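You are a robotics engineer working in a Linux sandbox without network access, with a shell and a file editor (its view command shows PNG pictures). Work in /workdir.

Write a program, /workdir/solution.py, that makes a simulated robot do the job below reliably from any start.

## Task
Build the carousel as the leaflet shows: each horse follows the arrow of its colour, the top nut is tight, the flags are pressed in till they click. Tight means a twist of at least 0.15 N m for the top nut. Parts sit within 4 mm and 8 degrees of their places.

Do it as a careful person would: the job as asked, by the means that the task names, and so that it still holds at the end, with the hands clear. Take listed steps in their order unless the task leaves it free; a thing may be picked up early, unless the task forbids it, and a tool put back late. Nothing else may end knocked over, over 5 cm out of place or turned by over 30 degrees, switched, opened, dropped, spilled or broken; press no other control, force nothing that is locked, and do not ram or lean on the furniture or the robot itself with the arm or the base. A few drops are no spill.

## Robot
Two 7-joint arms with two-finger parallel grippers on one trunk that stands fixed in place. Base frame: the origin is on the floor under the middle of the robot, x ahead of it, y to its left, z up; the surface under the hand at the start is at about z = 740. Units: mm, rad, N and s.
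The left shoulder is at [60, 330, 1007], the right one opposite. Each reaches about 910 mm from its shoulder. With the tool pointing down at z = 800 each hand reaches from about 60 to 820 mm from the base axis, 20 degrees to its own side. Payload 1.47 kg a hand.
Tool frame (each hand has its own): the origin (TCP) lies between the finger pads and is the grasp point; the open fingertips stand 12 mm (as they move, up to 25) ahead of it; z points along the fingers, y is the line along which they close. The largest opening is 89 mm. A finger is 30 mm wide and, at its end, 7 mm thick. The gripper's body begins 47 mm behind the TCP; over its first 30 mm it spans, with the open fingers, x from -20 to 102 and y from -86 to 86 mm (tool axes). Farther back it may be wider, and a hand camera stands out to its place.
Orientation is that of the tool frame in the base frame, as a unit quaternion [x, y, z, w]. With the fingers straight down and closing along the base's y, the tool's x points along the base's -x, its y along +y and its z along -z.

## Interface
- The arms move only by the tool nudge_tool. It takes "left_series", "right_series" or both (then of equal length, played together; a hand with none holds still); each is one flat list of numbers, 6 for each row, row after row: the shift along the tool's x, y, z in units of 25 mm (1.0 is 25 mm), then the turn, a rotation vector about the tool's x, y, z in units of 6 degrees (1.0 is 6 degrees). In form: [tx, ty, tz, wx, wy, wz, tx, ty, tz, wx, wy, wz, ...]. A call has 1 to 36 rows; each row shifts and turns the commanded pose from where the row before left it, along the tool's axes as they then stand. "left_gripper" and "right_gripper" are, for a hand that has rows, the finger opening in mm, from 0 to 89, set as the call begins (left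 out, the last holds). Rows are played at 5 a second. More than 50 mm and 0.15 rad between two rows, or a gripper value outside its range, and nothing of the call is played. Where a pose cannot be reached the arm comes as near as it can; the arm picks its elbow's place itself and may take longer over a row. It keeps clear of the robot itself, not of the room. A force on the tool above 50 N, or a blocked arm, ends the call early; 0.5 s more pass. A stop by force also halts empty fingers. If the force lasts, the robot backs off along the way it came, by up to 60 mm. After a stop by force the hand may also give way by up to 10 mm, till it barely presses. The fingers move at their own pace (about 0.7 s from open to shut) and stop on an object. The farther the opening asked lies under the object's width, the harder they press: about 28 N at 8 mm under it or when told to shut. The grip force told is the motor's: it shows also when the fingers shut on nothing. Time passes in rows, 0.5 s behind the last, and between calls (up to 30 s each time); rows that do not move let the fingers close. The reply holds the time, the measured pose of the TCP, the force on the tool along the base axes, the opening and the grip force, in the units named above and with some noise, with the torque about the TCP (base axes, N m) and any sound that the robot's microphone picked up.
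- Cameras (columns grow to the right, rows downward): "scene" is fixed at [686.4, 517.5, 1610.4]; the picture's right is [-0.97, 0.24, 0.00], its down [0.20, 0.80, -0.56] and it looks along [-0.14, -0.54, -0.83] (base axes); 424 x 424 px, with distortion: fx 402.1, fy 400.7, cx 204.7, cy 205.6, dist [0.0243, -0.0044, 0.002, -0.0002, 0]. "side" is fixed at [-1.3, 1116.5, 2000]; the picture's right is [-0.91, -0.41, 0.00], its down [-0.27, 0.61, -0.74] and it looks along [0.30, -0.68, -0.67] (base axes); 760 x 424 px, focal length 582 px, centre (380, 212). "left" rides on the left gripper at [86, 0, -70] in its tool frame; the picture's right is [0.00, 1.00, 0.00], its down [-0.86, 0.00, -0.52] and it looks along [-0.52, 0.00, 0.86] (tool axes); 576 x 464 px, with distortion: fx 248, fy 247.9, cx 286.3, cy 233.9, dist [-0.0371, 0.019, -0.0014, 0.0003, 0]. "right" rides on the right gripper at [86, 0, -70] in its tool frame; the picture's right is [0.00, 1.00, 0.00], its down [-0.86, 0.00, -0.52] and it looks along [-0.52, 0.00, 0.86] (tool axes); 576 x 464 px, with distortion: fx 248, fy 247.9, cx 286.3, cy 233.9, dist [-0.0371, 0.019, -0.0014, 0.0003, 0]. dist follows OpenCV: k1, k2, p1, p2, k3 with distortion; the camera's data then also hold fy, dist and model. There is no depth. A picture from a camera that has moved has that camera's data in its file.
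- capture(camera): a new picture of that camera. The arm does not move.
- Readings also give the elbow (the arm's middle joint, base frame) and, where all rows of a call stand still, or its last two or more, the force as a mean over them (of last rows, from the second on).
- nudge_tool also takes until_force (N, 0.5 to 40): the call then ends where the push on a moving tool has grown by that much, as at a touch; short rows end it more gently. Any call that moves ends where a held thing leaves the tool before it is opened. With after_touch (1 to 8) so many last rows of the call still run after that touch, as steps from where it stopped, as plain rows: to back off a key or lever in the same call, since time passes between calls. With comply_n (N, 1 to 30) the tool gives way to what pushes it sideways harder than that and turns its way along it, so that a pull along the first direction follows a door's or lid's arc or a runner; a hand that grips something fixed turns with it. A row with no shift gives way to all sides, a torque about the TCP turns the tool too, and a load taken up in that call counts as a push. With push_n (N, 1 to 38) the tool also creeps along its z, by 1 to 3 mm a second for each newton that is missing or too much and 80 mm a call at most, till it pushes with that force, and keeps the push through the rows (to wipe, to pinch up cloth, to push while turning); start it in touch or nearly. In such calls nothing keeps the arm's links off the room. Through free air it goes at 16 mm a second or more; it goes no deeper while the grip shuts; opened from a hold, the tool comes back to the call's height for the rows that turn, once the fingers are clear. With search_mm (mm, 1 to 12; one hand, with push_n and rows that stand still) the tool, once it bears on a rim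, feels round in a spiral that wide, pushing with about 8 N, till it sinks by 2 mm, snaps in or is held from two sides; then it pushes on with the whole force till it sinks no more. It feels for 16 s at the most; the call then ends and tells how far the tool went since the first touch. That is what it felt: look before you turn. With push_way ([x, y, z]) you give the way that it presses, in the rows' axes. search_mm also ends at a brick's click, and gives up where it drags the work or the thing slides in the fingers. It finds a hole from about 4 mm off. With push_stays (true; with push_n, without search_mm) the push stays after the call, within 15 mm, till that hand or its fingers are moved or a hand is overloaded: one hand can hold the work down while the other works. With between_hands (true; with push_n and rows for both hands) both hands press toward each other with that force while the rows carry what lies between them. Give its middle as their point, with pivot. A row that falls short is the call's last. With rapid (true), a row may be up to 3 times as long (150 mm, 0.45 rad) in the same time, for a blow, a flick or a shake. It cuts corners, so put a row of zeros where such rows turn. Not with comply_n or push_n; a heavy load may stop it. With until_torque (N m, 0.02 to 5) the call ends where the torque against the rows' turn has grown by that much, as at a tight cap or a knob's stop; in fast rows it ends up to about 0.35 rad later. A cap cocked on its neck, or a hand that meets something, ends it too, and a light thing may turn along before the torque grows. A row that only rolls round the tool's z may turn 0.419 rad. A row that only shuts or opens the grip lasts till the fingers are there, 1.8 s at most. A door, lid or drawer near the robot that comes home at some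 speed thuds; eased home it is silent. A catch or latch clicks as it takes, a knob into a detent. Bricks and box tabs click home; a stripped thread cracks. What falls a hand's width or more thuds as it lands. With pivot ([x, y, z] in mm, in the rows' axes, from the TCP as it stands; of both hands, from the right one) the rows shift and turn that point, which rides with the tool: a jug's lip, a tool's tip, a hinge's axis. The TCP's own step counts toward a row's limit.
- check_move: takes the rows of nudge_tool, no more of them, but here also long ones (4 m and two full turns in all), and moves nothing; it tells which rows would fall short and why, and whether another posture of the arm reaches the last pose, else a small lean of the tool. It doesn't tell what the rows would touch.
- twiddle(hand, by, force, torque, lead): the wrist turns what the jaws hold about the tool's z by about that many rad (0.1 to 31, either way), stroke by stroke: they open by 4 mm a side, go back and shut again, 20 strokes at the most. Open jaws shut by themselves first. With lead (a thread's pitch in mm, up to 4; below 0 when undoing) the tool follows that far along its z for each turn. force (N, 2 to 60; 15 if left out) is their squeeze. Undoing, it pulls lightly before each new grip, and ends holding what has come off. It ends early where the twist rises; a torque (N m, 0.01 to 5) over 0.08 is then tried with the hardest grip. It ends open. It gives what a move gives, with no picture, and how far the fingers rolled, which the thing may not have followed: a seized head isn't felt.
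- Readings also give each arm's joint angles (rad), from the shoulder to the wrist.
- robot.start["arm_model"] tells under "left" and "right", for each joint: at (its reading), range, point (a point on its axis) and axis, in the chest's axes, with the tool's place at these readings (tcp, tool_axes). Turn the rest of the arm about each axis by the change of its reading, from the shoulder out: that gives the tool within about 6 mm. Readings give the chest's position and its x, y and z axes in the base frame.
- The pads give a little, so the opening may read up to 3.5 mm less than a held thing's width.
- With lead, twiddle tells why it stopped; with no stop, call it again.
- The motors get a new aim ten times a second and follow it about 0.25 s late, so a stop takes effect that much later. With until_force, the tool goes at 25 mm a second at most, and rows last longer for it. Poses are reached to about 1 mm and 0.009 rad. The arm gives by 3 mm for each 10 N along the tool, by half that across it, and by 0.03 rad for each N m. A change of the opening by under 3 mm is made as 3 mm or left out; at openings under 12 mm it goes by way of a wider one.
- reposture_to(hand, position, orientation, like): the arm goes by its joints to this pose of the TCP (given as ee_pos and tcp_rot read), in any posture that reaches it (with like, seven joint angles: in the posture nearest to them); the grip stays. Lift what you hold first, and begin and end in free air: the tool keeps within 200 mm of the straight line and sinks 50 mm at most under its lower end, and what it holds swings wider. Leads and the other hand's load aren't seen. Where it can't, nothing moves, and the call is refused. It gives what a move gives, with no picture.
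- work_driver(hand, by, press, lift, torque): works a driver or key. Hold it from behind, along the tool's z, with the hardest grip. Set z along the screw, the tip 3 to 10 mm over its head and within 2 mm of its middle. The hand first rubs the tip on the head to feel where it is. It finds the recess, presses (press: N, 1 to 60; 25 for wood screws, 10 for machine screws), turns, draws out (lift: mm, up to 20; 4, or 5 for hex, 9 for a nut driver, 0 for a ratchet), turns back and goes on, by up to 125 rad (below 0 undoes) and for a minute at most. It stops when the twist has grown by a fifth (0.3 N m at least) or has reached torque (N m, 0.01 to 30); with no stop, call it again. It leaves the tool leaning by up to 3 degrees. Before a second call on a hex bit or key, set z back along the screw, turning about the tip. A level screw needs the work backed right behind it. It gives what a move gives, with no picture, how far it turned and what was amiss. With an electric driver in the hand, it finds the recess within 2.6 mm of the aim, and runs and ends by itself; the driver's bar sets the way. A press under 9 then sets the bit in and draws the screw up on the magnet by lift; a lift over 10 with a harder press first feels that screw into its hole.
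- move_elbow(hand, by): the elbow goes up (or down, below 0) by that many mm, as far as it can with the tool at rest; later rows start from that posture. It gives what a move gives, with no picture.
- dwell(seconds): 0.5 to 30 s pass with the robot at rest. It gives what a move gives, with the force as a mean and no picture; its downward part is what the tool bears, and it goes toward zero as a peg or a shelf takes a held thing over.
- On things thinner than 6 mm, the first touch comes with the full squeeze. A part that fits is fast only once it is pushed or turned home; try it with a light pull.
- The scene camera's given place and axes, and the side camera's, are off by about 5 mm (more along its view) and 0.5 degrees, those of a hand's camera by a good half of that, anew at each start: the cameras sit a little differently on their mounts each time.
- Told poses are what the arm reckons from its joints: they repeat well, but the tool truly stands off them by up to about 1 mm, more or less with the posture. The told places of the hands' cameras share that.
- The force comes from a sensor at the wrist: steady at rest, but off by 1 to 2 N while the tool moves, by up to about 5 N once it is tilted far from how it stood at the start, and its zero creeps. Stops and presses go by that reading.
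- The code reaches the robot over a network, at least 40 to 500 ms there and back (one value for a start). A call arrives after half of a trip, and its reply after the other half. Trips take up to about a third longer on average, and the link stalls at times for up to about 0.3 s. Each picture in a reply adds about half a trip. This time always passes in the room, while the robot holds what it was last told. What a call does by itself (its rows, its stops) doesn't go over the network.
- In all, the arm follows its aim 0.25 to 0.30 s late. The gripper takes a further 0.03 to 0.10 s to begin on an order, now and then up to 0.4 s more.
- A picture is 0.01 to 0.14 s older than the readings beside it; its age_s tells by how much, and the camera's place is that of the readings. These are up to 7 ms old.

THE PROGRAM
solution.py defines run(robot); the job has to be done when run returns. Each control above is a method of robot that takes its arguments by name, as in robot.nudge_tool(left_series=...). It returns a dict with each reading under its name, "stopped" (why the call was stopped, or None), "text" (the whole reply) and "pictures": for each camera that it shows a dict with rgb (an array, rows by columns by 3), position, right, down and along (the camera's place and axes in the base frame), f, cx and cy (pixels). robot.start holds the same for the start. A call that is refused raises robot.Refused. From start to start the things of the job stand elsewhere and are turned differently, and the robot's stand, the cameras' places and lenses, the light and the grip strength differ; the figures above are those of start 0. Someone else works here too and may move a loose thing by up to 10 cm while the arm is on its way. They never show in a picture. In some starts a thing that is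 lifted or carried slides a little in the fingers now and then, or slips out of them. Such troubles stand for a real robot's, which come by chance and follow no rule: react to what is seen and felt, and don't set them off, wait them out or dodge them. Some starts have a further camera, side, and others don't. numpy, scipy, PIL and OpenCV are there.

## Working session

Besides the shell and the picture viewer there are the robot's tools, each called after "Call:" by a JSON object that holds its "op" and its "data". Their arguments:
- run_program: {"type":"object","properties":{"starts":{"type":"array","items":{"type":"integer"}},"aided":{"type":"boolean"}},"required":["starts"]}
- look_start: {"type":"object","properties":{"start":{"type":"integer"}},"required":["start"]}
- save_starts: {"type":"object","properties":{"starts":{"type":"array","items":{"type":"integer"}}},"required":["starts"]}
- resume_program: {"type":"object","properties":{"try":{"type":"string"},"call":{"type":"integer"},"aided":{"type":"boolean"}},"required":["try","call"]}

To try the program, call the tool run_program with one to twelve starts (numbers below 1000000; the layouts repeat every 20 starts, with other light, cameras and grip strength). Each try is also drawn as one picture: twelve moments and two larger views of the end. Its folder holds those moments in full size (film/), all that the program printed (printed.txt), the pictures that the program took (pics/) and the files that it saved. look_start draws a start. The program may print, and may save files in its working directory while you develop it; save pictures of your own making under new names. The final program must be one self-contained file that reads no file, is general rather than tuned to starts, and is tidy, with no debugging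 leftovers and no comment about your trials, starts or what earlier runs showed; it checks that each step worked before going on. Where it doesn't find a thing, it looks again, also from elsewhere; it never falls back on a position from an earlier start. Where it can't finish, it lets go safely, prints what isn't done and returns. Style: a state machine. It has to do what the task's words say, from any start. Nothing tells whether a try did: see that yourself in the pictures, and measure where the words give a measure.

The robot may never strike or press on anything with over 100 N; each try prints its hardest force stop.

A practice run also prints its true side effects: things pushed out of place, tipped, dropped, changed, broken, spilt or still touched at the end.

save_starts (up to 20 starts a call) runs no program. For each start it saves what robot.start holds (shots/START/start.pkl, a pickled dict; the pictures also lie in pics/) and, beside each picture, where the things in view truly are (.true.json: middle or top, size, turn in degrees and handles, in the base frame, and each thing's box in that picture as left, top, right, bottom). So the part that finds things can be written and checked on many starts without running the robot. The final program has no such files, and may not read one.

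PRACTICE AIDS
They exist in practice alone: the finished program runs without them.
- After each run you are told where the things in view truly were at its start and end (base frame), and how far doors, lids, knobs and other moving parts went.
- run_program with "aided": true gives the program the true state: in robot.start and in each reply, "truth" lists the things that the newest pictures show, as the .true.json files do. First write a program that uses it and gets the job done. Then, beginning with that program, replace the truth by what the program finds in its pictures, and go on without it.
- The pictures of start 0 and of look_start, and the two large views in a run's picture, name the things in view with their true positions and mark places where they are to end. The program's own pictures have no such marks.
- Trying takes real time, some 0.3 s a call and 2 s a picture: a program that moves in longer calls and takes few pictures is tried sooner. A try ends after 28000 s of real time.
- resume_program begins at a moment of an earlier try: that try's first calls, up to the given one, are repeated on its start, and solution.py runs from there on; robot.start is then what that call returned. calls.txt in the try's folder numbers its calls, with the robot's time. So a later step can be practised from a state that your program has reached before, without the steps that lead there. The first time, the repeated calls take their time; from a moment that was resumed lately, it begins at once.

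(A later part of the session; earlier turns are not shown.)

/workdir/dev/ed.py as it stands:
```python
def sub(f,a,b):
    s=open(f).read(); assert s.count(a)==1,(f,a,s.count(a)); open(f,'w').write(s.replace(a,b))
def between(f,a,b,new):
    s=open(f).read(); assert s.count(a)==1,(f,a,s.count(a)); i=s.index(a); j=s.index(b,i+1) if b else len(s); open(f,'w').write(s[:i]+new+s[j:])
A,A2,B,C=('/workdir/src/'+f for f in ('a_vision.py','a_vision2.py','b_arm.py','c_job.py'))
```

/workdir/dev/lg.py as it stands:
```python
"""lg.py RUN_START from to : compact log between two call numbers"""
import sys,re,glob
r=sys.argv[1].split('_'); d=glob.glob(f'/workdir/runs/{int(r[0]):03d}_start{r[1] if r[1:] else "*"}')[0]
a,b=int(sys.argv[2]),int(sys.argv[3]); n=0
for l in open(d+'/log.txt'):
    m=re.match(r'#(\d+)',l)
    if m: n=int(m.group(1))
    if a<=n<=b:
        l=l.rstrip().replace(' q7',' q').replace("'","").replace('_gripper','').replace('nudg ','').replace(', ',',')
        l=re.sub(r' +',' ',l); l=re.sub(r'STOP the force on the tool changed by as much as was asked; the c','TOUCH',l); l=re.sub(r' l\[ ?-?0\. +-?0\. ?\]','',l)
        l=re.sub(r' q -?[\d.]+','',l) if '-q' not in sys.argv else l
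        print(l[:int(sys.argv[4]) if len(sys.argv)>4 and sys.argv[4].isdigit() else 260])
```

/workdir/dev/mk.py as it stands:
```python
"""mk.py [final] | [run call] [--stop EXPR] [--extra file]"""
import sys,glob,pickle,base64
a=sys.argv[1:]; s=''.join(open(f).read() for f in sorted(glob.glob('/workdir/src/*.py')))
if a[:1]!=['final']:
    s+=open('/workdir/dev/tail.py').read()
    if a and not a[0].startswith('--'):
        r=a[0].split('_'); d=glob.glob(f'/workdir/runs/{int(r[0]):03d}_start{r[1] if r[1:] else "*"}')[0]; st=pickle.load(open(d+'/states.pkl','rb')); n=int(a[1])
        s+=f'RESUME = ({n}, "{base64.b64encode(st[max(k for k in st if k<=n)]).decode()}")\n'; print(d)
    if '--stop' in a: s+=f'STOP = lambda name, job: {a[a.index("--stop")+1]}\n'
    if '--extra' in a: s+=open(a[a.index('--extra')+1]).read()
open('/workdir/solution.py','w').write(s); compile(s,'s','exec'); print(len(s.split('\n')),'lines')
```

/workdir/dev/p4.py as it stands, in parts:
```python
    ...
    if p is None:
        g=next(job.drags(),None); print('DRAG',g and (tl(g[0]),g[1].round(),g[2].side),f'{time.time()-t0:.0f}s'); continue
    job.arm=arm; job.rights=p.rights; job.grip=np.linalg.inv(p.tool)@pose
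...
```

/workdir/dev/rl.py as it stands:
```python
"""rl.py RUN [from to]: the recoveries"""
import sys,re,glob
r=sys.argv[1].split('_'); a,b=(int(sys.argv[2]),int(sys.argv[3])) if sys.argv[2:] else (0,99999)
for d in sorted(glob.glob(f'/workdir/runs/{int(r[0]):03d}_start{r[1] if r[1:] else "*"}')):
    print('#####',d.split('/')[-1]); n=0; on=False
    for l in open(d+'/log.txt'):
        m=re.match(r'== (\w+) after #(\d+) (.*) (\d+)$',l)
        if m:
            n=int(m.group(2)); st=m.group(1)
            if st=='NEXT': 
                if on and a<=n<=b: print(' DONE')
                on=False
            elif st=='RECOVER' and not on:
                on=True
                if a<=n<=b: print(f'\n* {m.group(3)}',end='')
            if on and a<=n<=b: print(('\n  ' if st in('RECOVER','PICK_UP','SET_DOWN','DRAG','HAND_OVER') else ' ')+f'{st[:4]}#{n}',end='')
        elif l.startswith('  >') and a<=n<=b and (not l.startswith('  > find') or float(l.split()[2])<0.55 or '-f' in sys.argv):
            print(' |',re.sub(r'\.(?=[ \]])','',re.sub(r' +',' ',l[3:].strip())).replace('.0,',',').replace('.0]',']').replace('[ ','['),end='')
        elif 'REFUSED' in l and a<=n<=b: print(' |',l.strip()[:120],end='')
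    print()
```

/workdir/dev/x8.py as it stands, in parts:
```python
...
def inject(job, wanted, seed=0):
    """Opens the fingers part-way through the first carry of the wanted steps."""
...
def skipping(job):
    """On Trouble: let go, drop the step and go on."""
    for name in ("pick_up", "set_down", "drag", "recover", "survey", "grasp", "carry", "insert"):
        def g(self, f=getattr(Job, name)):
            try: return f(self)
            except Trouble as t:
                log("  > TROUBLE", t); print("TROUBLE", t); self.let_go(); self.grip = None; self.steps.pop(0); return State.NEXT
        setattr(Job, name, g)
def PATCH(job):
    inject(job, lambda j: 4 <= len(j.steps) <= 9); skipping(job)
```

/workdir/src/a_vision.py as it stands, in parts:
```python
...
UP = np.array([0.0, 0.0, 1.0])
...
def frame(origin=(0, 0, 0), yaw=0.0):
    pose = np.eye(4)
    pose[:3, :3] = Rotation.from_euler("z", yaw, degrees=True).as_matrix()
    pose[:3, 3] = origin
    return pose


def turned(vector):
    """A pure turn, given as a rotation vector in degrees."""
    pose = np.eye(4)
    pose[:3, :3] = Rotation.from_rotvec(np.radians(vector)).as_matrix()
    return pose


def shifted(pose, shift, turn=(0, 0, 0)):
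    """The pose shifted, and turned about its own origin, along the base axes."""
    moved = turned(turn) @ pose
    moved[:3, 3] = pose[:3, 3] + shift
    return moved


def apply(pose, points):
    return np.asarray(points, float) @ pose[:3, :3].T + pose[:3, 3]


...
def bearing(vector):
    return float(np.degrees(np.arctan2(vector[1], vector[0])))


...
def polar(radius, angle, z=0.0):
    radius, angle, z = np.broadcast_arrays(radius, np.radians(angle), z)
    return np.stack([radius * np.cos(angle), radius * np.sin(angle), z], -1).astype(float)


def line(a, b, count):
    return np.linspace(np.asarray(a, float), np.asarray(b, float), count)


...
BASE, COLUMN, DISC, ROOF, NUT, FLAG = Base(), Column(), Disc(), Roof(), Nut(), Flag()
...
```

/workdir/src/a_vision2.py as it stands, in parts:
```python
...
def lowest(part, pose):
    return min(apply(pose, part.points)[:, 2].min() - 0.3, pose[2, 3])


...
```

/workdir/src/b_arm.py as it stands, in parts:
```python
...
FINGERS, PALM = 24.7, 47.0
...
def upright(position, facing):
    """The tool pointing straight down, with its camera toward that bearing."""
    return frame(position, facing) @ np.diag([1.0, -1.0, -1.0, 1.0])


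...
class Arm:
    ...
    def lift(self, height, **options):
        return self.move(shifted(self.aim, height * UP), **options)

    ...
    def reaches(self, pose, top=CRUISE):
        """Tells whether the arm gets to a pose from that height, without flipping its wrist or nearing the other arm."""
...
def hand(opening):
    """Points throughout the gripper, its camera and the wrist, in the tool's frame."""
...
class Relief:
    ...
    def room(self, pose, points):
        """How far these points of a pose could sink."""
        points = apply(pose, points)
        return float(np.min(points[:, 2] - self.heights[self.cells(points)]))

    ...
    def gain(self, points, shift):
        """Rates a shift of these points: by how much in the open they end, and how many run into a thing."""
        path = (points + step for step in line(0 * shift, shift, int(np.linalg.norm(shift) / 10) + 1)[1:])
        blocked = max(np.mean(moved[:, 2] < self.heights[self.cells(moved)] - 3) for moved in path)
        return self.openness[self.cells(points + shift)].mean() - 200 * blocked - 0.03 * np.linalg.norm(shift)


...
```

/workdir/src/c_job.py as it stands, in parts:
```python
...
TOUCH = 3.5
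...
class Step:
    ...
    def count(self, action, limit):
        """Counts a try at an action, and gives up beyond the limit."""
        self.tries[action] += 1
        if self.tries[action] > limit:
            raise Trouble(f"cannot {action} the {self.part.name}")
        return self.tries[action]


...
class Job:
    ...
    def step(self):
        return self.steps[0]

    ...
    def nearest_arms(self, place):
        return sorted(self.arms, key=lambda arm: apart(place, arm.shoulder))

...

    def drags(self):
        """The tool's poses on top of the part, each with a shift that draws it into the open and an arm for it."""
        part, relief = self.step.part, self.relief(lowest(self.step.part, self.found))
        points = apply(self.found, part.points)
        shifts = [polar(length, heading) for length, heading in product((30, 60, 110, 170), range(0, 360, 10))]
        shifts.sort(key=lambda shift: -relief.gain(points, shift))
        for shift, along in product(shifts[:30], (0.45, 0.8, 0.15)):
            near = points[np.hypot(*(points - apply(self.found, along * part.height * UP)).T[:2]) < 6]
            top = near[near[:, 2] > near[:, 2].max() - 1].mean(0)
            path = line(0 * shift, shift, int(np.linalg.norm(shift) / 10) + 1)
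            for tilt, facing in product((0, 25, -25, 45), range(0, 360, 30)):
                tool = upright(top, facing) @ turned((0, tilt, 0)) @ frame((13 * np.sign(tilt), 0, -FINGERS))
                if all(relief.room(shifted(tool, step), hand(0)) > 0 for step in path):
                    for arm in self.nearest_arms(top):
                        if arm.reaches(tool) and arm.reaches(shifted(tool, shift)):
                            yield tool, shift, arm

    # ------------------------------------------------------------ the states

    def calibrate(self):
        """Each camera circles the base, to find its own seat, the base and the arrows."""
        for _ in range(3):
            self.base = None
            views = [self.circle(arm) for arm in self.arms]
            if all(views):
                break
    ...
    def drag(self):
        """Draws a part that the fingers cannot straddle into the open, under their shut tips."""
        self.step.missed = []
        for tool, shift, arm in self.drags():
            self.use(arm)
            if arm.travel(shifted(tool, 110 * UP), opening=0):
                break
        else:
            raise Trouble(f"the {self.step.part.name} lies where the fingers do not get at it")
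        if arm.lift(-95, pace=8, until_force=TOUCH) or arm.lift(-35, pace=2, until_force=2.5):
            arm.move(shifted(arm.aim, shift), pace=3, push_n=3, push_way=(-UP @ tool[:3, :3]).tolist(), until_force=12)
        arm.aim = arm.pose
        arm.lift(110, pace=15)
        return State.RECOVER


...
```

```bash
cd /workdir; python3 dev/rl.py 25; python3 dev/lg.py 25 536 570 230| grep -v "MOVED"
```

```text
##### 025_start3

* flag
  RECO#482 | refine 0.81 [616 136 757] ax95@-154 y116 TRUE [593, 131, 753] tilt 90 err [0 1 2] 6s | settled [616 136 756] ax90@-154 y116 0s
  PICK#501 | plan_pinch left [600 133 779] tilt40@80 cam-100 m5 op40 rights False grip [-19 -16 14] 9s | travel True [600 133 889] tilt40@80 cam-100 1s
  SET_#508 | travel True [548 -136 890] tilt40@-178 cam2 0s
  RECO#516 | refine 0.93 [542 -127 755] ax87@-40 y-130 TRUE [555, -147, 757] tilt 90 err [0 0 0] 6s | settled [542 -127 756] ax90@-40 y-130 0s
  PICK#536 | plan_pinch right [545 -129 777] tilt0@140 cam140 m30 op26 rights True grip [3 0 21] 2s | travel True [545 -129 887] tilt0@140 cam140 0s
  HAND#543 | travel True [420 0 960] tilt60@-90 cam-90 1s | travel True [427 70 1041] tilt30@90 cam172 0s | travel True [370 -400 1000] tilt0@-180 cam-90 0s CARR#551 AIM#555 INSE#559 RELE#564 CHEC#566 DONE

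#536 PIC right
 > refine 0.93 [ 542. -127. 755.] ax87@-40 y-130 TRUE [555.0,-147.0,757.0] tilt 90 err [0. 0. 0.] 6s
 > settled [ 542. -127. 756.] ax90@-40 y-130 0s
== PICK_UP after #536 flag 6
 > plan_pinch right [ 545. -129. 777.] tilt0@140 cam140 m30 op26 rights True grip [ 3. 0. 21.] 2s
#537 1189.8 repo r n0 [545.0,-128.2,1000.5] b140.3 [0. 0.1] F [-1.3,-0.7,0.9] Mz 0.0 op 88.8
#538 1191.0 r n3 {right: 26.0} [544.8,-129.3,887.3] b140.2 [0.2 0.2] F [-1.3,-0.4,1.0] Mz 0.02 op 26.0
 > travel True [ 545. -129. 887.] tilt0@140 cam140 0s
#539 1195.6 r n13 {until_force: 3.5} [545.1,-128.8,789.0] b140.2 [0. 0.1] F [-1.1,-0.4,1.1] Mz 0.02 op 25.6
#540 1198.2 r n12 {until_force: 2.5} [545.2,-128.6,774.5] b140.2 [0. 0.1] F [-1.5,-0.6,1.8] Mz 0.0 op 25.6 TOUCH
#541 1199.0 r n1 [545.4,-128.6,775.5] b140.3 [0. 0.1] F [-1.4,-0.2,1.3] Mz 0.01 op 26.0
#542 1200.5 r n2 {right: 0.0} [545.4,-128.6,775.5] b140.3 [0. 0.1] F [-1.3,-0.2,1.2] Mz 0.01 op 11.6
#543 1204.0 r n14 [544.1,-129.1,887.5] b140.2 [-0.1 0.1] F [-1.5,-0.4,1.1] Mz 0.02 op 11.6
== HAND_OVER after #543 flag 6
#544 1205.7 r n3 [543.7,-129.9,999.9] b140.2 [0.2 0.2] F [-1.1,-0.2,0.8] Mz 0.01 op 11.6
#545 1211.6 repo r n0 [419.8,0.6,960.3] b-90.1 [ -0.2 -49.6] F [-0.8,0.4,0.7] Mz -0.08 op 11.6
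 > travel True [420. 0. 960.] tilt60@-90 cam-90 1s
#546 1217.4 repo l n0 [427.8,71.1,1039.7] b172.3 [ 0. 28.8] F [0.1,0.3,0.4] Mz -0.02 op 32.1
 > travel True [ 427. 70. 1041.] tilt30@90 cam172 0s
#547 1220.5 l n12 {until_force: 3.5,left: 24.0} [426.9,40.7,987.0] b172.2 [ 0.1 28.7] F [0.1,0.3,0.6] Mz 0.0 op 23.9
#548 1221.9 l n2 {left: 0.0} [426.9,40.3,988.7] b172.3 [ 0.1 28.9] F [-0.7,-1.9,1.3] Mz -0.07 op 4.3
#549 1223.1 r n2 {right: 26.0} [420.3,0.5,959.9] b-90.1 [ -0. -49.6] F [-0.4,0.7,0.7] Mz -0.03 op 26.5
#550 1225.4 r n8 [419.6,-104.0,1020.3] b-90.4 [ -0. -49.5] F [-0.5,0.2,0.5] Mz -0.05 op 26.5
#551 1227.7 repo r n0 [369.8,-400.4,1000.2] b-90.0 [-0.1 -0.1] F [-1.1,-0.3,0.8] Mz 0.02 op 26.5
 > travel True [ 370. -400. 1000.] tilt0@-180 cam-90 0s
== CARRY after #551 flag 6
#552 1228.8 l n1 [427.4,41.6,963.2] b172.4 [ 0.1 28.8] F [-0.3,0.1,0.4] Mz 0.01 op 4.3
#553 1236.8 l n36 [546.0,-26.7,962.9] b58.2 [ 0.1 -0.1] F [-0.3,-0.2,0.3] Mz 0.01 op 4.3
#554 1238.1 l n3 [557.1,-33.0,963.2] b80.3 [-0. -0.2] F [-0.3,-0.4,0.6] Mz 0.01 op 4.3
#555 PIC left
 T white horse [565.0,-19.0,804.0] -40.0 0
 T flag peg [556.0,-35.0,937.0] -103.0 0
 locate canopy disc 143 (first 143 max 145) [598.61 22.6 856.94] y-9.3 d [ 0.12 0.21 -0. ] True
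 measure_grip flag 37 (first 31 max 37) [557.4 -28.7 915.94] y-99.7 l[0.9 5.51] d [-0.24 -1.55 -0.67] grip [ 5.43 0.02 48.67] sw [ 5.74 -0.05]
== AIM after #555 flag 6
#556 1243.7 l n8 {until_force: 3.5} [556.9,-36.0,926.3] b80.6 [-0.8 -5.6] F [-0.2,-0.8,0.2] Mz 0.01 op 4.3
#557 PIC left
 T white horse [565.0,-19.0,804.0] -40.0 0
 T flag peg [556.0,-35.0,900.0] -102.0 6
 locate canopy disc 133 (first 133 max 135) [598.64 22.46 856.94] y-9.2 d [ 0.03 -0.14 0. ] True
 measure_grip flag 32 (first 32 max 36) [557.94 -25.66 880.56] y-99.4 l[-0.74 -5.5 ] d [0.11 1.43 0.76] grip [ 6.92 -0.11 48.06] sw [0.13 0.03]
#558 1247.7 l n1 {until_force: 3.5} [556.8,-32.9,926.9] b80.6 [-0.2 -0.1] F [-0.3,-0.3,0.5] Mz 0.02 op 4.3
#559 PIC left
 T white horse [565.0,-19.0,804.0] -40.0 0
 T flag peg [556.0,-34.0,901.0] -102.0 0
 locate canopy disc 117 (first 117 max 117) [598.49 22.18 856.94] y-9.3 d [-0.15 -0.27 -0. ] True
 measure_grip flag 30 (first 30 max 37) [557.49 -27.12 880.24] y-99.4 l[-0.36 0.07] d [ 0.1 0.06 -0.01] grip [ 7. -0.02 48.07] sw [ 0.11 -0.13]
== INSERT after #559 flag 6
#560 1251.9 l n3 {until_force: 3.5} [556.6,-33.5,915.7] b80.7 [ 0.2 -0.1] F [0.1,-0.3,0.1] Mz 0.01 op 4.3
#561 1252.7 l n1 [557.5,-33.5,915.5] b80.6 [ 0.2 -0. ] F [-0.4,-0.7,0.2] Mz 0.02 op 4.3
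#562 1253.5 l n1 [557.6,-33.4,915.5] b80.6 [ 0.2 -0. ] F [-0.4,-0.8,0.3] Mz 0.01 op 4.3
#563 1255.1 l n5 {until_force: 7.0} [558.1,-33.4,909.1] b80.6 [ 0.2 -0.1] F [-0.2,-0.2,0.1] Mz 0.01 op 4.3 TOUCH
#564 1258.9 l n5 {push_n: 26,search_mm: 3} [557.9,-33.7,902.6] b81.1 [ 0.2 -1. ] F [-1.0,-0.3,1.0] Mz 0.0 op 4.3 STOP it sank and bears again,or is held from two sides; the comm [the left tool went since the first touch: [0.2,-0.2
== RELEASE after #564 flag 6
#565 1260.1 l n2 {left: 15.0} [558.0,-33.6,901.4] b81.1 [ 0.2 -1. ] F [-0.4,-0.5,0.4] Mz 0.0 op 14.8
#566 1261.6 l n4 [558.5,-33.7,951.1] b81.1 [ 0.2 -1. ] F [0.0,-0.5,0.1] Mz 0.0 op 14.8
== CHECK after #566 flag 6
#567 PIC left
 T white horse [565.0,-19.0,804.0] -39.0 0
 T flag peg [557.0,-34.0,879.0] -102.0 1
 locate canopy disc 129 (first 129 max 131) [598.89 22.62 856.94] y-8.9 d [ 0.4 0.44 -0. ] True
 climb flag 0.66 [558.85 -26.7 856.94] y-103.4 d [0.18 0.46 0. ]
== NEXT after #567 flag 5
```

```bash
cd /workdir; cat > /tmp/e.py <<'E'
exec(open('/workdir/dev/ed.py').read())
between(C,'    def drags(','    # ------------------------------------------------------------ the states','''    def drags(self, attempt):
        """The tool's poses behind or on the part, each with a shift that draws it into the open and an arm for it."""
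        part, relief = self.step.part, self.relief(lowest(self.step.part, self.found))
        points = apply(self.found, part.points)
        shifts = [polar(length, heading) for length, heading in product((30, 60, 110, 170), range(0, 360, 10))]
        shifts.sort(key=lambda shift: -relief.gain(points, shift))
        heights = (part.points[:, 2].mean(), 0.8 * part.height, 0.15 * part.height)
        for shift, height, behind in product(shifts[2 * attempt:][:30], heights, (13, 0)):
            near = points[np.hypot(*(points - apply(self.found, height * UP)).T[:2]) < 6]
            start, back = near[near[:, 2] > near[:, 2].max() - 1].mean(0), polar(behind, bearing(-shift))
            if behind:
                start = np.r_[(start + back)[:2], relief.floor + 3]
            path = line(0 * shift, shift - back, int(np.linalg.norm(shift) / 10) + 2)
            for tilt, facing in product((0, 25, -25, 45), range(0, 360, 30)):
                tool = upright(start, facing) @ turned((0, tilt, 0)) @ frame((13 * np.sign(tilt), 0, -FINGERS))
                if all(relief.room(shifted(tool, step), hand(0)) > 0 for step in path):
                    for arm in self.nearest_arms(start):
                        if arm.reaches(tool) and arm.reaches(shifted(tool, path[-1])):
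                            yield tool, path[-1], arm

''')
sub(C,'in self.drags():','in self.drags(self.step.count("draw out", 8) - 1):')
sub(C,"if arm.lift(-95, pace=8, until_force=TOUCH) or arm.lift(-35, pace=2, until_force=2.5):","if arm.lift(-90, pace=8, until_force=TOUCH) or arm.lift(-40, pace=2, until_force=2.5):")
for f in ('p1','p4'):
    s=open(f'/workdir/dev/{f}.py').read().replace('job.drags()','job.drags(0)'); open(f'/workdir/dev/{f}.py','w').write(s)
s=open('/workdir/dev/x6.py').read()
i=s.index('def PATCH')
s=s[:i].replace('"set_down", "drag"','"set_down", "hand_over", "drag"')
open('/workdir/dev/x8.py','w').write(s+'def PATCH(job):\n    inject(job, lambda j: j.step.part is FLAG); skipping(job)\n')
open('/workdir/dev/x9.py','w').write(s+'def PATCH(job):\n    inject(job, lambda j: isinstance(j.step.part, Horse)); skipping(job)\n')
E
python3 /tmp/e.py; python3 dev/p4.py flag 14 1 | grep DRAG & python3 dev/p4.py horse 16 1; wait
```

```text
[577. 121.] r102 @71 l - tilt 0@-90 m15 w6 op20 skew0 6s -> [453. -45.] ax90 tilt 0@-27 19s
[529. 111.] r114 @80 l S tilt 45@-152 m32 w6 op20 skew0 6s -> [500. -64.] ax0 tilt 45@-147 4s
[435. 113.] r188 @52 l S tilt 45@-158 m32 w6 op20 skew0 6s -> [500. -64.] ax0 tilt 45@-147 4s
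[495. 136.] r154 @-80 l - tilt 0@-180 m15 w6 op20 skew0 5s -> [453. -45.] ax90 tilt 0@-27 20s
[514. 111.] r124 @-71 l S tilt 45@-118 m32 w6 op20 skew0 6s -> [500. -66.] ax0 tilt 45@-147 5s
[514. 115.] r127 @-89 l - tilt 0@-180 m15 w6 op20 skew0 6s -> [549. -66.] ax90 tilt 0@-177 8s
[442. 156.] r207 @-13 l - tilt 0@-90 m15 w6 op20 skew0 7s -> [551. -63.] ax90 tilt 0@-177 8s
[659. 101.] r102 @20 DRAG ('tilt 45@90', array([-46.,  39.,   0.]), 'left') 10s
[677.  77.] r97 @-80 DRAG ('tilt 45@90', array([-71.,  84.,   0.]), 'left') 10s
[666.  73.] r86 @-72 DRAG None 12s
[515.  97.] r113 @63 l - tilt 0@-0 m15 w6 op20 skew0 6s -> [455. -43.] ax90 tilt 0@-27 15s
[579. 124.] r106 @88 r S tilt 45@-172 m32 w6 op20 skew0 7s -> [500. -66.] ax0 tilt 45@106 12s
[610. 209.] r190 @-5 l - tilt 0@117 m15 w6 op20 skew0 5s -> [545. -89.] ax90 tilt 0@153 14s
[526. 203.] r197 @-36 l - tilt 0@-180 m2 w14 op28 skew45 19s -> [547. -52.] ax90 tilt 0@-117 9s
[460. 113.] r166 @4 l - tilt 0@90 m15 w6 op20 skew0 5s -> [551. -63.] ax90 tilt 0@-177 8s
[612. 152.] r132 @-26 l - tilt 15@58 m1 w25 op39 skew0 6s -> [541. -40.] ax90 tilt 15@-147 17s
[550. 119.] r110 @71 l - tilt 0@166 m15 w6 op20 skew0 6s -> [455. -43.] ax90 tilt 0@-27 15s
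[456. 118.] r173 @-30 l - tilt 0@90 m15 w6 op20 skew0 7s -> [455. -43.] ax90 tilt 0@-27 14s
[553. 111.] r102 @89 l - tilt 15@25 m14 w6 op20 skew0 7s -> [453. -45.] ax90 tilt 15@-27 22s
```

```bash
cd /workdir; python3 dev/mk.py --extra dev/x8.py
```

```text
2010 lines
```

Call:
{"op": "run_program", "data": {"starts": [4,5], "aided": true}}

```text
start 4: the program ran to its end; ended at 2594 s after 930 calls; force stops 0; side effects: none; picture: runs/026_start4/film.png
truly, at the start (base frame, mm): striped column middle [578.0, -305.0, 793.0], turned -90.0 degrees; pink horse middle [483.0, 335.0, 800.0], turned -90.0 degrees; white horse middle [568.0, 255.0, 800.0], turned -90.0 degrees; teal horse middle [483.0, 255.0, 800.0], turned -90.0 degrees; pink horse middle [483.0, 175.0, 800.0], turned -90.0 degrees; white horse middle [568.0, 335.0, 800.0], turned -90.0 degrees; teal horse middle [568.0, 175.0, 800.0], turned -90.0 degrees; canopy disc middle [663.0, -185.0, 772.0], turned -90.0 degrees; striped roof middle [503.0, -165.0, 770.0], turned -90.0 degrees; top nut middle [488.0, -290.0, 766.0], turned 90.0 degrees; flag peg middle [658.0, 343.0, 774.0], turned -90.0 degrees; flag peg middle [658.0, 301.0, 774.0], turned -90.0 degrees; flag peg middle [658.0, 259.0, 774.0], turned -90.0 degrees; flag peg middle [658.0, 217.0, 774.0], turned -90.0 degrees; flag peg middle [658.0, 175.0, 774.0], turned -90.0 degrees; flag peg middle [658.0, 133.0, 774.0], turned -90.0 degrees
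truly, at the end (base frame, mm): striped column middle [593.0, 14.0, 812.0], turned -89.0 degrees; pink horse middle [539.0, 14.0, 804.0], turned -90.0 degrees; white horse middle [566.0, -32.0, 804.0], turned -30.0 degrees; teal horse middle [566.0, 60.0, 804.0], turned -150.0 degrees; pink horse middle [646.0, 14.0, 804.0], turned 90.0 degrees; white horse middle [619.0, 60.0, 804.0], turned 150.0 degrees; teal horse middle [619.0, -32.0, 804.0], turned 30.0 degrees; canopy disc middle [593.0, 13.0, 867.0], turned -90.0 degrees; striped roof middle [593.0, 13.0, 885.0], turned -90.0 degrees; top nut middle [592.0, 14.0, 923.0], turned 172.0 degrees; flag peg middle [595.0, 199.0, 753.0], turned -14.0 degrees; flag peg middle [561.0, 62.0, 879.0], turned -88.0 degrees; flag peg middle [650.0, 83.0, 754.0], turned -37.0 degrees; flag peg middle [625.0, -49.0, 879.0], turned -88.0 degrees; flag peg middle [529.0, 6.0, 879.0], turned -89.0 degrees; flag peg middle [561.0, -49.0, 879.0], turned -93.0 degrees
TROUBLE the flag lies where the fingers do not get at it
TROUBLE the flag lies where the fingers do not get at it
The carousel is built.
calls 917 real 4731 sim 2593.6

start 5: the program ran to its end; ended at 2900 s after 1075 calls; force stops 0; side effects: none; picture: runs/026_start5/film.png
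truly, at the start (base frame, mm): striped column middle [578.0, -305.0, 793.0], turned -90.0 degrees; pink horse middle [483.0, 335.0, 800.0], turned -90.0 degrees; white horse middle [568.0, 255.0, 800.0], turned -90.0 degrees; teal horse middle [483.0, 255.0, 800.0], turned -90.0 degrees; pink horse middle [483.0, 175.0, 800.0], turned -90.0 degrees; white horse middle [568.0, 335.0, 800.0], turned -90.0 degrees; teal horse middle [568.0, 175.0, 800.0], turned -90.0 degrees; canopy disc middle [663.0, -185.0, 772.0], turned -90.0 degrees; striped roof middle [503.0, -165.0, 770.0], turned -90.0 degrees; top nut middle [488.0, -290.0, 766.0], turned 90.0 degrees; flag peg middle [658.0, 343.0, 774.0], turned -90.0 degrees; flag peg middle [658.0, 301.0, 774.0], turned -90.0 degrees; flag peg middle [658.0, 259.0, 774.0], turned -90.0 degrees; flag peg middle [658.0, 217.0, 774.0], turned -90.0 degrees; flag peg middle [658.0, 175.0, 774.0], turned -90.0 degrees; flag peg middle [658.0, 133.0, 774.0], turned -90.0 degrees
truly, at the end (base frame, mm): striped column middle [591.0, 23.0, 812.0], turned -103.0 degrees; pink horse middle [540.0, 37.0, 804.0], turned -104.0 degrees; white horse middle [555.0, -14.0, 804.0], turned -45.0 degrees; teal horse middle [577.0, 75.0, 804.0], turned -163.0 degrees; pink horse middle [643.0, 10.0, 804.0], turned 76.0 degrees; white horse middle [629.0, 61.0, 804.0], turned 136.0 degrees; teal horse middle [606.0, -28.0, 804.0], turned 15.0 degrees; canopy disc middle [592.0, 24.0, 867.0], turned -104.0 degrees; striped roof middle [592.0, 23.0, 885.0], turned -104.0 degrees; top nut middle [591.0, 23.0, 923.0], turned -94.0 degrees; flag peg middle [528.0, 33.0, 879.0], turned -105.0 degrees; flag peg middle [573.0, 79.0, 879.0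], turned -105.0 degrees; flag peg middle [634.0, 63.0, 879.0], turned -107.0 degrees; flag peg middle [652.0, 1.0, 879.0], turned -104.0 degrees; flag peg middle [608.0, -45.0, 879.0], turned -101.0 degrees; flag peg middle [546.0, -29.0, 879.0], turned -101.0 degrees
The carousel is built.
calls 1074 real 5295 sim 2900.1
```

```bash
cd /workdir; python3 dev/rl.py 26 | sed -e 's/ | travel True \[370 -\?400 1000\] tilt0@-180 cam-\?90 .s//g' -e 's/ | settled [^|]*//' -e 's/ [0-9]*s\b//g' -e 's/travel True/->/g' -e 's/plan_pinch //' -e 's/refine //' | cut -c1-260
```

```text
##### 026_start4

* roof
  RECO#227 | 0.61 [596 20 878] ax1@-52 y21 TRUE [598, 20, 900] tilt 1 err [-1 -0 -1]

* flag
  RECO#353 | 0.70 [579 73 870] ax93@-136 y-47 TRUE [568, 53, 871] tilt 90 err [-1 -1 1]
  PICK#373 | left [557 69 890] tilt0@-180 cam120 m5 op55 rights False grip [-8 21 21] | -> [557 69 1000] tilt0@-180 cam120
  SET_#378 | -> [549 -155 886] tilt0@-119 cam-119
  RECO#386 | 0.89 [543 -141 753] ax87@10 y99 TRUE [565, -131, 753] tilt 90 err [-1 0 -0]
  PICK#406 | right [546 -141 776] tilt0@-170 cam-170 m30 op26 rights True grip [3 0 21] | -> [546 -141 886] tilt0@-170 cam-170
  HAND#413 | -> [420 0 960] tilt60@-90 cam-90 | -> [413 73 1040] tilt30@90 cam-12 CARR#421 AIM#424 INSE#426 RELE#430 CHEC#432 DONE

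* flag
  RECO#446 | 0.65 [679 85 754] ax91@-84 y6 TRUE [689, 64, 753] tilt 90 err [-1 -1 0]
  PICK#464 | NONE
  DRAG#464 | -> [680 83 897] tilt45@90 cam-90
  RECO#471 | 0.89 [641 217 755] ax88@118 y-153 TRUE [689, 64, 753] tilt 90 err [-64 170 0]
  PICK#490 | left [622 239 776] tilt0@-180 cam0 m5 op50 rights False grip [19 22 21] | -> [622 239 886] tilt0@-180 cam0
  SET_#497 | -> [560 -147 886] tilt0@61 cam-119
  RECO#505 | 0.89 [556 -155 754] ax88@62 y152 TRUE [689, 64, 753] tilt 90 err [-129 -196 2]
  PICK#525 | right [557 -152 776] tilt0@-118 cam-118 m30 op26 rights True grip [3 -0 21] | -> [557 -152 886] tilt0@-118 cam-118
  HAND#532 | -> [420 0 960] tilt60@-90 cam-90 | -> [414 69 1041] tilt30@90 cam4 CARR#540 AIM#543 INSE#547 RELE#552 CHEC#554 DONE

* flag
  RECO#592 | 0.68 [676 84 752] ax83@-76 y14 TRUE [689, 64, 753] tilt 90 err [-1 -0 1]
  PICK#611 | NONE
  DRAG#611 | -> [679 82 897] tilt45@90 cam-90
  RECO#618 | 0.80 [677 82 755] ax96@-82 y8 TRUE [688, 62, 753] tilt 90 err [-1 -2 0]
  PICK#637 | NONE
  DRAG#637 | TROUBLE the flag lies where the fingers do not get at it DONE

* flag
  RECO#651 | 0.65 [643 107 762] ax109@-81 y-164 TRUE [688, 62, 753] tilt 90 err [-48 22 4]
  PICK#669 | left [648 112 778] tilt20@80 cam80 m9 op26 rights False grip [-1 -4 14] | -> [648 112 888] tilt20@80 cam80
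  RECO#677 | 0.74 [677 83 753] ax88@-83 y6 TRUE [561, -49, 879] tilt 0 err [126 110 -128]
  PICK#696 | NONE
  DRAG#696 | TROUBLE the flag lies where the fingers do not get at it DONE

* flag
  RECO#711 | 0.76 [595 138 755] ax88@-134 y-43 TRUE [561, -49, 879] tilt 0 err [24 166 -122]
  PICK#729 | left [583 125 779] tilt30@46 cam46 m10 op26 rights False grip [27 0 12] | -> [583 125 889] tilt30@46 cam46
  SET_#736 | REFUSED reposture_to it found no way there; nothing moved | travel False [551 -144 889] tilt30@-179 cam-179 | REFUSED reposture_to it found no way there; nothing moved | travel False [551 -218 889] tilt30@177 cam177 | REFUSED reposture_to it found
  RECO#744 | 0.92 [544 -233 753] ax86@-110 y-19 TRUE [561, -49, 879] tilt 0 err [-18 -207 -122]
  PICK#764 | right [543 -236 776] tilt0@70 cam70 m30 op26 rights True grip [3 0 21] | -> [543 -236 886] tilt0@70 cam70
  HAND#771 | -> [420 0 960] tilt60@-90 cam-90 | -> [413 68 1042] tilt30@90 cam16 CARR#779 CARR#782 AIM#785 INSE#787 RELE#792 CHEC#794 DONE

* flag
  RECO#808 | 0.82 [593 220 756] ax90@-104 y-14 TRUE [688, 62, 753] tilt 90 err [-94 135 1]
  PICK#826 | left [601 201 776] tilt0@-180 cam0 m1 op52 rights False grip [-8 -19 21] | -> [601 201 886] tilt0@-180 cam0
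  RECO#834 | 0.81 [676 81 754] ax93@-81 y10 TRUE [688, 62, 753] tilt 90 err [-2 -2 -1]
  PICK#853 | left [679 74 779] tilt40@80 cam80 m8 op19 rights False grip [21 -5 14] | -> [679 74 889] tilt40@80 cam80
  SET_#860 | REFUSED reposture_to it found no way there; nothing moved | travel False [540 -157 890] tilt40@-179 cam-179 | REFUSED reposture_to it found no way there; nothing moved | travel False [542 -220 890] tilt40@177 cam177 | REFUSED reposture_to it found
  RECO#868 | 0.94 [537 -232 752] ax87@-96 y-7 TRUE [542, -254, 753] tilt 90 err [-0 -1 -1]
  PICK#888 | right [537 -235 776] tilt0@84 cam84 m30 op26 rights True grip [3 0 21] | -> [537 -235 886] tilt0@84 cam84
  HAND#895 | -> [420 0 960] tilt60@-90 cam-90 | -> [413 72 1040] tilt30@90 cam-12 CARR#903 AIM#906 INSE#908 RELE#912 CHEC#914 DONE

##### 026_start5

* flag
  RECO#315 | 0.71 [650 116 747] ax62@-65 y-11 TRUE [661, 98, 762] tilt 90 err [2 -1 -10]
  PICK#333 | left [655 110 778] tilt40@100 cam-80 m9 op19 rights False grip [-23 4 17] | -> [655 110 888] tilt40@100 cam-80
  SET_#340 | -> [554 -142 886] tilt12@-148 cam32
  RECO#348 | 0.88 [534 -154 752] ax86@26 y125 TRUE [554, -142, 762] tilt 90 err [-1 0 -2]
  PICK#368 | right [537 -153 775] tilt0@-154 cam-154 m30 op26 rights True grip [3 0 21] | -> [537 -153 885] tilt0@-154 cam-154
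  HAND#375 | -> [420 0 960] tilt60@-90 cam-90 | -> [417 66 1043] tilt30@90 cam61 CARR#383 AIM#386 INSE#390 RELE#393 CHEC#395 DONE

* flag
  RECO#410 | 0.66 [660 11 869] ax81@-158 y-74 TRUE [640, -2, 869] tilt 78 err [1 -1 -0]
  PICK#429 | left [658 6 892] tilt0@-180 cam0 m15 op26 rights False grip [2 -5 21] | -> [658 6 1002] tilt0@-180 cam0
  RECO#437 | 0.59 [657 12 873] ax96@-144 y125 TRUE [639, -5, 869] tilt 80 err [-4 9 0]
  PICK#456 | left [656 1 891] tilt0@-180 cam160 m6 op36 rights False grip [3 11 21] | travel False [656 1 1001] tilt0@-180 cam160
  PICK#458 | left [656 1 891] tilt0@-180 cam-20 m6 op36 rights False grip [-3 -11 21]
  DRAG#458 | -> [644 3 1010] tilt0@-180 cam0
  RECO#462 | 0.58 [655 13 872] ax95@-136 y135 TRUE [639, -5, 869] tilt 80 err [-5 8 2]
  PICK#481 | left [655 -1 889] tilt0@-180 cam160 m6 op41 rights False grip [5 14 21] | travel False [655 -1 999] tilt0@-180 cam160
  PICK#483 | left [655 -1 889] tilt0@-180 cam-20 m6 op41 rights False grip [-5 -14 21] | -> [655 -1 999] tilt0@-180 cam-20
  SET_#488 | -> [555 -156 886] tilt0@-118 cam-118
  RECO#496 | 0.91 [558 -160 753] ax84@67 y156 TRUE [562, -136, 757] tilt 90 err [-1 -0 -2]
  PICK#516 | right [559 -157 775] tilt0@-113 cam-113 m30 op26 rights True grip [3 -0 21] | -> [559 -157 885] tilt0@-113 cam-113
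  HAND#523 | -> [420 0 960] tilt60@-90 cam-90 | -> [413 70 1041] tilt30@90 cam-2 CARR#531 AIM#534 INSE#536 RELE#541 CHEC#543 DONE

* flag
  RECO#558 | 0.67 [687 91 754] ax92@-101 y-11 TRUE [689, 67, 753] tilt 90 err [-0 1 -2]
  PICK#576 | left [686 85 778] tilt45@79 cam-101 m12 op26 rights False grip [-21 -0 13] | -> [686 85 888] tilt45@79 cam-101
  SET_#583 | REFUSED reposture_to it found no way there; nothing moved | travel False [539 -140 889] tilt45@-178 cam2 | -> [539 -217 889] tilt45@177 cam-3
  RECO#591 | 0.90 [534 -219 753] ax87@1 y90 TRUE [557, -212, 753] tilt 90 err [-0 0 -1]
  PICK#611 | right [537 -219 775] tilt0@-179 cam-179 m30 op26 rights True grip [3 0 21] | -> [537 -219 885] tilt0@-179 cam-179
  HAND#618 | -> [420 0 960] tilt60@-90 cam-90 | -> [413 72 1039] tilt30@90 cam-14 CARR#626 AIM#629 INSE#631 RELE#634 CHEC#636 DONE

* flag
  RECO#651 | 0.88 [620 164 752] ax84@-137 y125 TRUE [602, 151, 762] tilt 90 err [-1 1 -2]
  PICK#669 | left [603 148 777] tilt15@43 cam43 m10 op19 rights False grip [28 -0 16] | -> [603 148 887] tilt15@43 cam43
  SET_#676 | -> [557 -140 888] tilt15@-148 cam-148
  RECO#684 | 0.87 [536 -154 754] ax87@36 y-57 TRUE [556, -143, 762] tilt 90 err [1 -1 -2]
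  PICK#704 | right [538 -152 775] tilt0@-144 cam-144 m30 op26 rights True grip [3 -0 21] | -> [538 -152 885] tilt0@-144 cam-144
  HAND#711 | -> [420 0 960] tilt60@-90 cam-90 | -> [425 66 1043] tilt30@90 cam137 CARR#719 AIM#722 INSE#724 RELE#727 CHEC#729 DONE

* flag
  RECO#744 | 0.89 [627 275 753] ax87@-180 y-91 TRUE [604, 269, 753] tilt 90 err [0 -1 -1]
  PICK#762 | left [624 275 775] tilt0@0 cam0 m30 op26 rights False grip [3 0 21] | -> [624 275 885] tilt0@0 cam0
  SET_#769 | -> [547 -157 886] tilt0@62 cam-118
  RECO#777 | 0.90 [545 -161 755] ax93@61 y151 TRUE [550, -138, 753] tilt 90 err [-0 0 -0]
  PICK#797 | right [546 -158 775] tilt0@61 cam-119 m30 op26 rights True grip [3 0 21] | -> [546 -158 885] tilt0@61 cam-119
  HAND#804 | -> [420 0 960] tilt60@-90 cam-90 | -> [413 72 1040] tilt30@90 cam-10 CARR#812 AIM#815 INSE#817 RELE#820 CHEC#822 DONE

* flag
  RECO#837 | 0.93 [632 284 753] ax82@-62 y-148 TRUE [637, 262, 754] tilt 78 err [-0 -0 -1]
  PICK#855 | left [627 272 776] tilt0@-180 cam0 m2 op39 rights False grip [4 -12 21] | -> [627 272 886] tilt0@-180 cam0
  RECO#863 | 0.91 [635 282 754] ax86@-68 y-157 TRUE [638, 259, 754] tilt 78 err [-1 0 -0]
  PICK#882 | NONE
  DRAG#882 | -> [641 268 895] tilt0@-180 cam0
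  RECO#888 | 0.93 [635 283 755] ax86@-68 y-156 TRUE [638, 260, 754] tilt 79 err [-1 -1 -0]
  PICK#907 | left [629 268 776] tilt0@-180 cam0 m2 op44 rights False grip [6 -15 21] | -> [629 268 886] tilt0@-180 cam0
  RECO#915 | 0.93 [635 282 754] ax83@-64 y-152 TRUE [639, 259, 754] tilt 77 err [-1 -1 1]
  PICK#934 | NONE
  DRAG#934 | -> [641 268 895] tilt0@-180 cam0
  RECO#940 | 0.92 [634 281 753] ax81@-64 y-150 TRUE [639, 258, 754] tilt 77 err [-0 0 0]
  PICK#959 | NONE
  DRAG#959 | -> [641 267 895] tilt0@-180 cam0
  RECO#965 | 0.93 [634 281 754] ax83@-64 y-152 TRUE [639, 258, 754] tilt 77 err [-1 0 1]
  PICK#984 | NONE
  DRAG#984 | -> [641 268 895] tilt0@-180 cam0
  RECO#990 | 0.89 [627 282 754] ax92@-118 y-28 TRUE [622, 259, 753] tilt 90 err [1 0 -0]
  PICK#1009 | left [617 262 777] tilt15@62 cam62 m14 op26 rights False grip [28 -0 16] | -> [617 262 887] tilt15@62 cam62
  SET_#1016 | -> [557 -138 888] tilt15@-148 cam-148
  RECO#1024 | 0.89 [537 -151 752] ax87@33 y122 TRUE [553, -133, 753] tilt 90 err [-1 0 -1]
  PICK#1044 | right [539 -149 775] tilt0@-147 cam-147 m30 op26 rights True grip [3 -0 21] | -> [539 -149 885] tilt0@-147 cam-147
  HAND#1051 | -> [420 0 960] tilt60@-90 cam-90 | -> [413 71 1040] tilt30@90 cam-10 CARR#1059 AIM#1062 INSE#1064 RELE#1069 CHEC#1071 DONE
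```

```bash
cd /workdir; python3 dev/lg.py 26_4 206 262 250| grep -v "MOVED\| T \|repo\|PIC"; python3 dev/lg.py 26_4 612 618 250| grep -v "MOVED\| T \|repo\|PIC"
```

```text
#206 541.5 r n1 {right: 42.0} [503.3,-164.8,833.9] b89.8 [-0. -0.] F [0.5,-0.4,0.5] Mz -0.01 op 41.9
#207 544.0 r n7 {until_force: 6} [503.5,-165.1,803.4] b89.8 [ 0.1 -0.1] F [0.5,-0.3,0.6] Mz -0.02 op 41.9
 climb roof 0.85 [ 502.46 -164.45 748.81] y0.0 d [-0.68 0.82 0. ]
 fit roof 120 [ 502.69 -165.22 748.76] y0.1 d [ 0.24 -0.77 -0.06]
#209 546.3 r n1 [503.5,-165.1,803.6] b89.8 [-0. -0.] F [0.4,-0.2,0.6] Mz -0.02 op 41.9
#210 547.9 r n2 {right: 0.0} [503.3,-164.3,804.1] b89.8 [ 0.1 -0.1] F [0.4,-0.3,1.1] Mz -0.01 op 28.1
#211 549.7 r n4 [502.5,-164.8,834.9] b89.8 [-0. -0.] F [0.3,-0.5,0.1] Mz -0.02 op 28.1
== CARRY after #211 roof 8
#212 552.1 r n5 [502.2,-164.9,1004.6] b89.8 [ 0.1 -0.1] F [0.3,-0.3,0.1] Mz -0.01 op 28.1
#213 555.2 r n6 [597.7,-35.7,1005.7] b89.4 [ 0.2 -0. ] F [0.4,-0.3,0.5] Mz -0.02 op 28.1
 locate canopy disc 175 (first 175 max 175) [598.77 18.61 855.42] y-0.5 d [-0.03 0.08 0. ] True
 measure_grip roof 128 (first 128 max 128) [597.37 -37.04 951.15] y-0.5 l[-0.17 0.46] d [-0.16 -0.34 0.79] grip [-1.34 -0.16 54.55] sw [ 0.46 -0.34]
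== AIM after #214 roof 8
#215 562.5 r n12 {until_force: 3.5} [598.2,20.2,986.2] b89.4 [ 0.2 -0.4] F [0.3,-0.3,0.3] Mz -0.01 op 28.1
 locate canopy disc 106 (first 106 max 106) [598.39 18.6 855.42] y-0.6 d [-0.39 -0. 0. ] True
 measure_grip roof 130 (first 130 max 131) [597.74 19.25 931.63] y-0.4 l[-0.09 0.07] d [-0.06 -0. -0.02] grip [-1.34 -0.22 54.57] sw [ 0.47 -0.33]
== INSERT after #216 roof 8
#217 566.8 r n2 {until_force: 3.5} [598.1,20.2,976.9] b89.4 [ 0.2 -0.4] F [0.3,-0.5,0.2] Mz -0.01 op 28.1
#218 568.0 r n1 [598.3,19.0,976.9] b89.4 [ 0.2 -0.4] F [0.4,-0.4,0.4] Mz -0.02 op 28.1
#219 569.2 r n1 [598.2,20.2,976.9] b89.4 [ 0.2 -0.4] F [0.4,-0.4,0.2] Mz -0.02 op 28.1
#220 572.5 r n13 {until_force: 3.5} [598.2,20.2,933.8] b89.4 [ 0.2 -0.4] F [0.2,-0.4,1.6] Mz -0.03 op 28.1 TOUCH
== RELEASE after #220 roof 8
#221 574.1 r n2 {right: 39.0} [598.3,20.2,933.8] b89.4 [ 0.2 -0.4] F [0.4,-0.5,0.8] Mz -0.02 op 38.9
#222 575.8 r n3 [597.7,20.1,969.8] b89.3 [ 0.4 -0.4] F [0.5,-0.4,0.5] Mz -0.02 op 38.9
== CHECK after #222 roof 8
 locate canopy disc 107 (first 107 max 108) [599. 18.77 855.42] y-0.5 d [ 0.61 0.17 -0. ] True
 climb roof 0.91 [597.41 11.85 864.57] y-0.5 d [-1.1 -7.08 0. ]
#224 580.7 r n7 [598.4,19.6,999.2] b39.0 [-0.1 -0.7] F [0.4,-0.2,0.4] Mz -0.02 op 38.9
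 locate canopy disc 167 (first 167 max 172) [598.62 18.51 855.42] y-0.5 d [-0.38 -0.25 -0. ] True
 climb roof 0.92 [591.95 15.4 864.57] y-0.6 d [-6.18 -3.28 0. ]
#226 586.0 r n7 [597.5,20.4,999.7] b-10.9 [-0.5 -0.3] F [0.2,-0.3,0.7] Mz -0.03 op 38.9
 locate canopy disc 171 (first 171 max 173) [598.07 19.37 855.42] y-0.5 d [-0.55 0.85 0. ] True
 climb roof 0.9 [590.15 22.21 864.57] y-1.3 d [-7.44 2.68 0. ]
== RECOVER after #227 roof 8
#229 593.6 l n2 {left: 89.0} [371.0,400.9,999.6] b89.8 [-0.1 0.1] F [0.2,0.1,0.1] Mz 0.01 op 88.7
 > find 0.63 [596. 20. 879.] ax3@-41 y22 TRUE [598.0,20.0,900.0] tilt 1 err [-1. -1. 0.] 11s
#238 626.1 l n2 {left: 89.0} [616.9,25.4,994.8] b89.9 [-0.1 -9.8] F [0.0,-0.1,0.4] Mz 0.02 op 88.7
 > refine 0.61 [596. 20. 878.] ax1@-52 y21 TRUE [598.0,20.0,900.0] tilt 1 err [-1. -0. -1.] 5s
 > settled [597. 20. 878.] ax0@-52 y21 0s
== APPROACH after #246 roof 8
 climb roof 0.91 [597.39 20.49 878.04] y-1.1 d [0.83 0.82 0. ]
 fit roof 129 [597.62 19.82 877.52] y-0.6 d [ 0.23 -0.66 -0.52]
== GRASP after #249 roof 8
#250 660.2 r n1 {right: 42.0} [598.3,19.4,962.3] b89.9 [ 0.2 -0. ] F [0.3,-0.2,0.6] Mz -0.02 op 41.9
#251 662.6 r n7 {until_force: 6} [597.5,19.5,931.9] b89.9 [ 0.2 -0. ] F [0.4,-0.2,0.8] Mz -0.01 op 41.9
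 climb roof 0.88 [597.62 19.45 877.52] y-0.6 d [ 0. -0.37 0. ]
 fit roof 116 [597.54 19.22 877.53] y-0.7 d [-0.08 -0.23 0.01]
#253 665.3 r n2 {right: 0.0} [597.7,19.3,932.1] b89.9 [ 0.2 -0. ] F [1.0,-0.6,0.9] Mz -0.02 op 28.1
#254 667.1 r n4 [597.6,19.4,964.0] b89.9 [ 0.2 -0. ] F [0.2,-0.3,0.2] Mz -0.03 op 28.1
== CARRY after #254 roof 8
#255 668.7 r n2 [597.5,19.2,1003.3] b89.9 [ 0.2 -0. ] F [0.2,-0.3,-0.1] Mz -0.01 op 28.1
#256 670.2 r n2 [597.3,-35.3,1003.6] b89.9 [ 0.2 -0. ] F [0.1,-0.3,0.4] Mz -0.02 op 28.1
 locate canopy disc 165 (first 165 max 167) [598.06 19.02 855.42] y-0.5 d [-0.01 -0.34 -0. ] True
 measure_grip roof 127 (first 108 max 127) [596.92 -35.81 950.37] y0.3 l[-0.17 1.55] d [-0.22 -0.43 1.35] grip [-0.51 -0.23 53.23] sw [ 1.55 -0.33]
== AIM after #257 roof 8
#258 676.0 r n12 {until_force: 3.5} [598.1,18.9,984.6] b89.0 [ 0.1 -1.5] F [0.2,-0.3,0.8] Mz -0.02 op 28.1
 locate canopy disc 100 (first 100 max 100) [598.61 19. 855.42] y-0.5 d [ 0.55 -0.02 0. ] True
 measure_grip roof 111 (first 111 max 126) [597.85 19.78 930.57] y-0.7 l[-0.34 -0.79] d [ 0.05 -0.04 -0.81] grip [-0.57 -0.18 54.04] sw [ 0.74 -0.42]
== INSERT after #259 roof 8
#260 679.8 r n2 {until_force: 3.5} [599.2,18.2,976.1] b88.9 [ 0.5 -1. ] F [0.2,-0.2,0.7] Mz -0.01 op 28.1
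#261 683.6 r n13 {until_force: 3.5} [598.8,18.1,917.1] b89.0 [ 0.3 -1.1] F [-0.5,0.3,3.2] Mz -0.01 op 28.1
== RELEASE after #261 roof 8
#262 685.4 r n2 {right: 39.0} [598.9,18.2,915.2] b89.0 [ 0.3 -0.7] F [0.3,-0.1,0.8] Mz -0.02 op 38.9
#613 1687.3 l n3 {left: 0.0} [679.6,83.4,896.6] b-90.0 [ 0.2 40.5] F [1.2,0.4,0.2] Mz -0.14 op 0.0
 > travel True [679. 82. 897.] tilt45@90 cam-90 1s
#614 1692.0 l n12 {until_force: 3.5} [679.8,83.2,806.0] b-90.0 [ 0.2 40.5] F [1.2,0.6,0.5] Mz -0.14 op 0.0
#615 1695.3 l n20 {until_force: 2.5} [680.6,83.8,788.3] b-90.1 [ 0.1 40.5] F [1.3,0.7,0.8] Mz -0.14 op 0.0 TOUCH
#616 1703.5 l n36 {push_n: 3,until_force: 12} [611.9,164.3,776.8] b-90.2 [ 0.1 40.6] F [2.3,-0.9,2.7] Mz -0.14 op 0.0
#617 1704.9 l n1 {push_n: 3,until_force: 12} [610.5,166.6,776.6] b-90.1 [ 0. 40.7] F [2.7,-1.3,3.0] Mz -0.18 op 0.0
#618 1707.5 l n8 [609.1,166.2,886.1] b-90.0 [ 0.1 40.5] F [1.0,-0.1,0.2] Mz -0.12 op 0.0
== RECOVER after #618 flag 4
```

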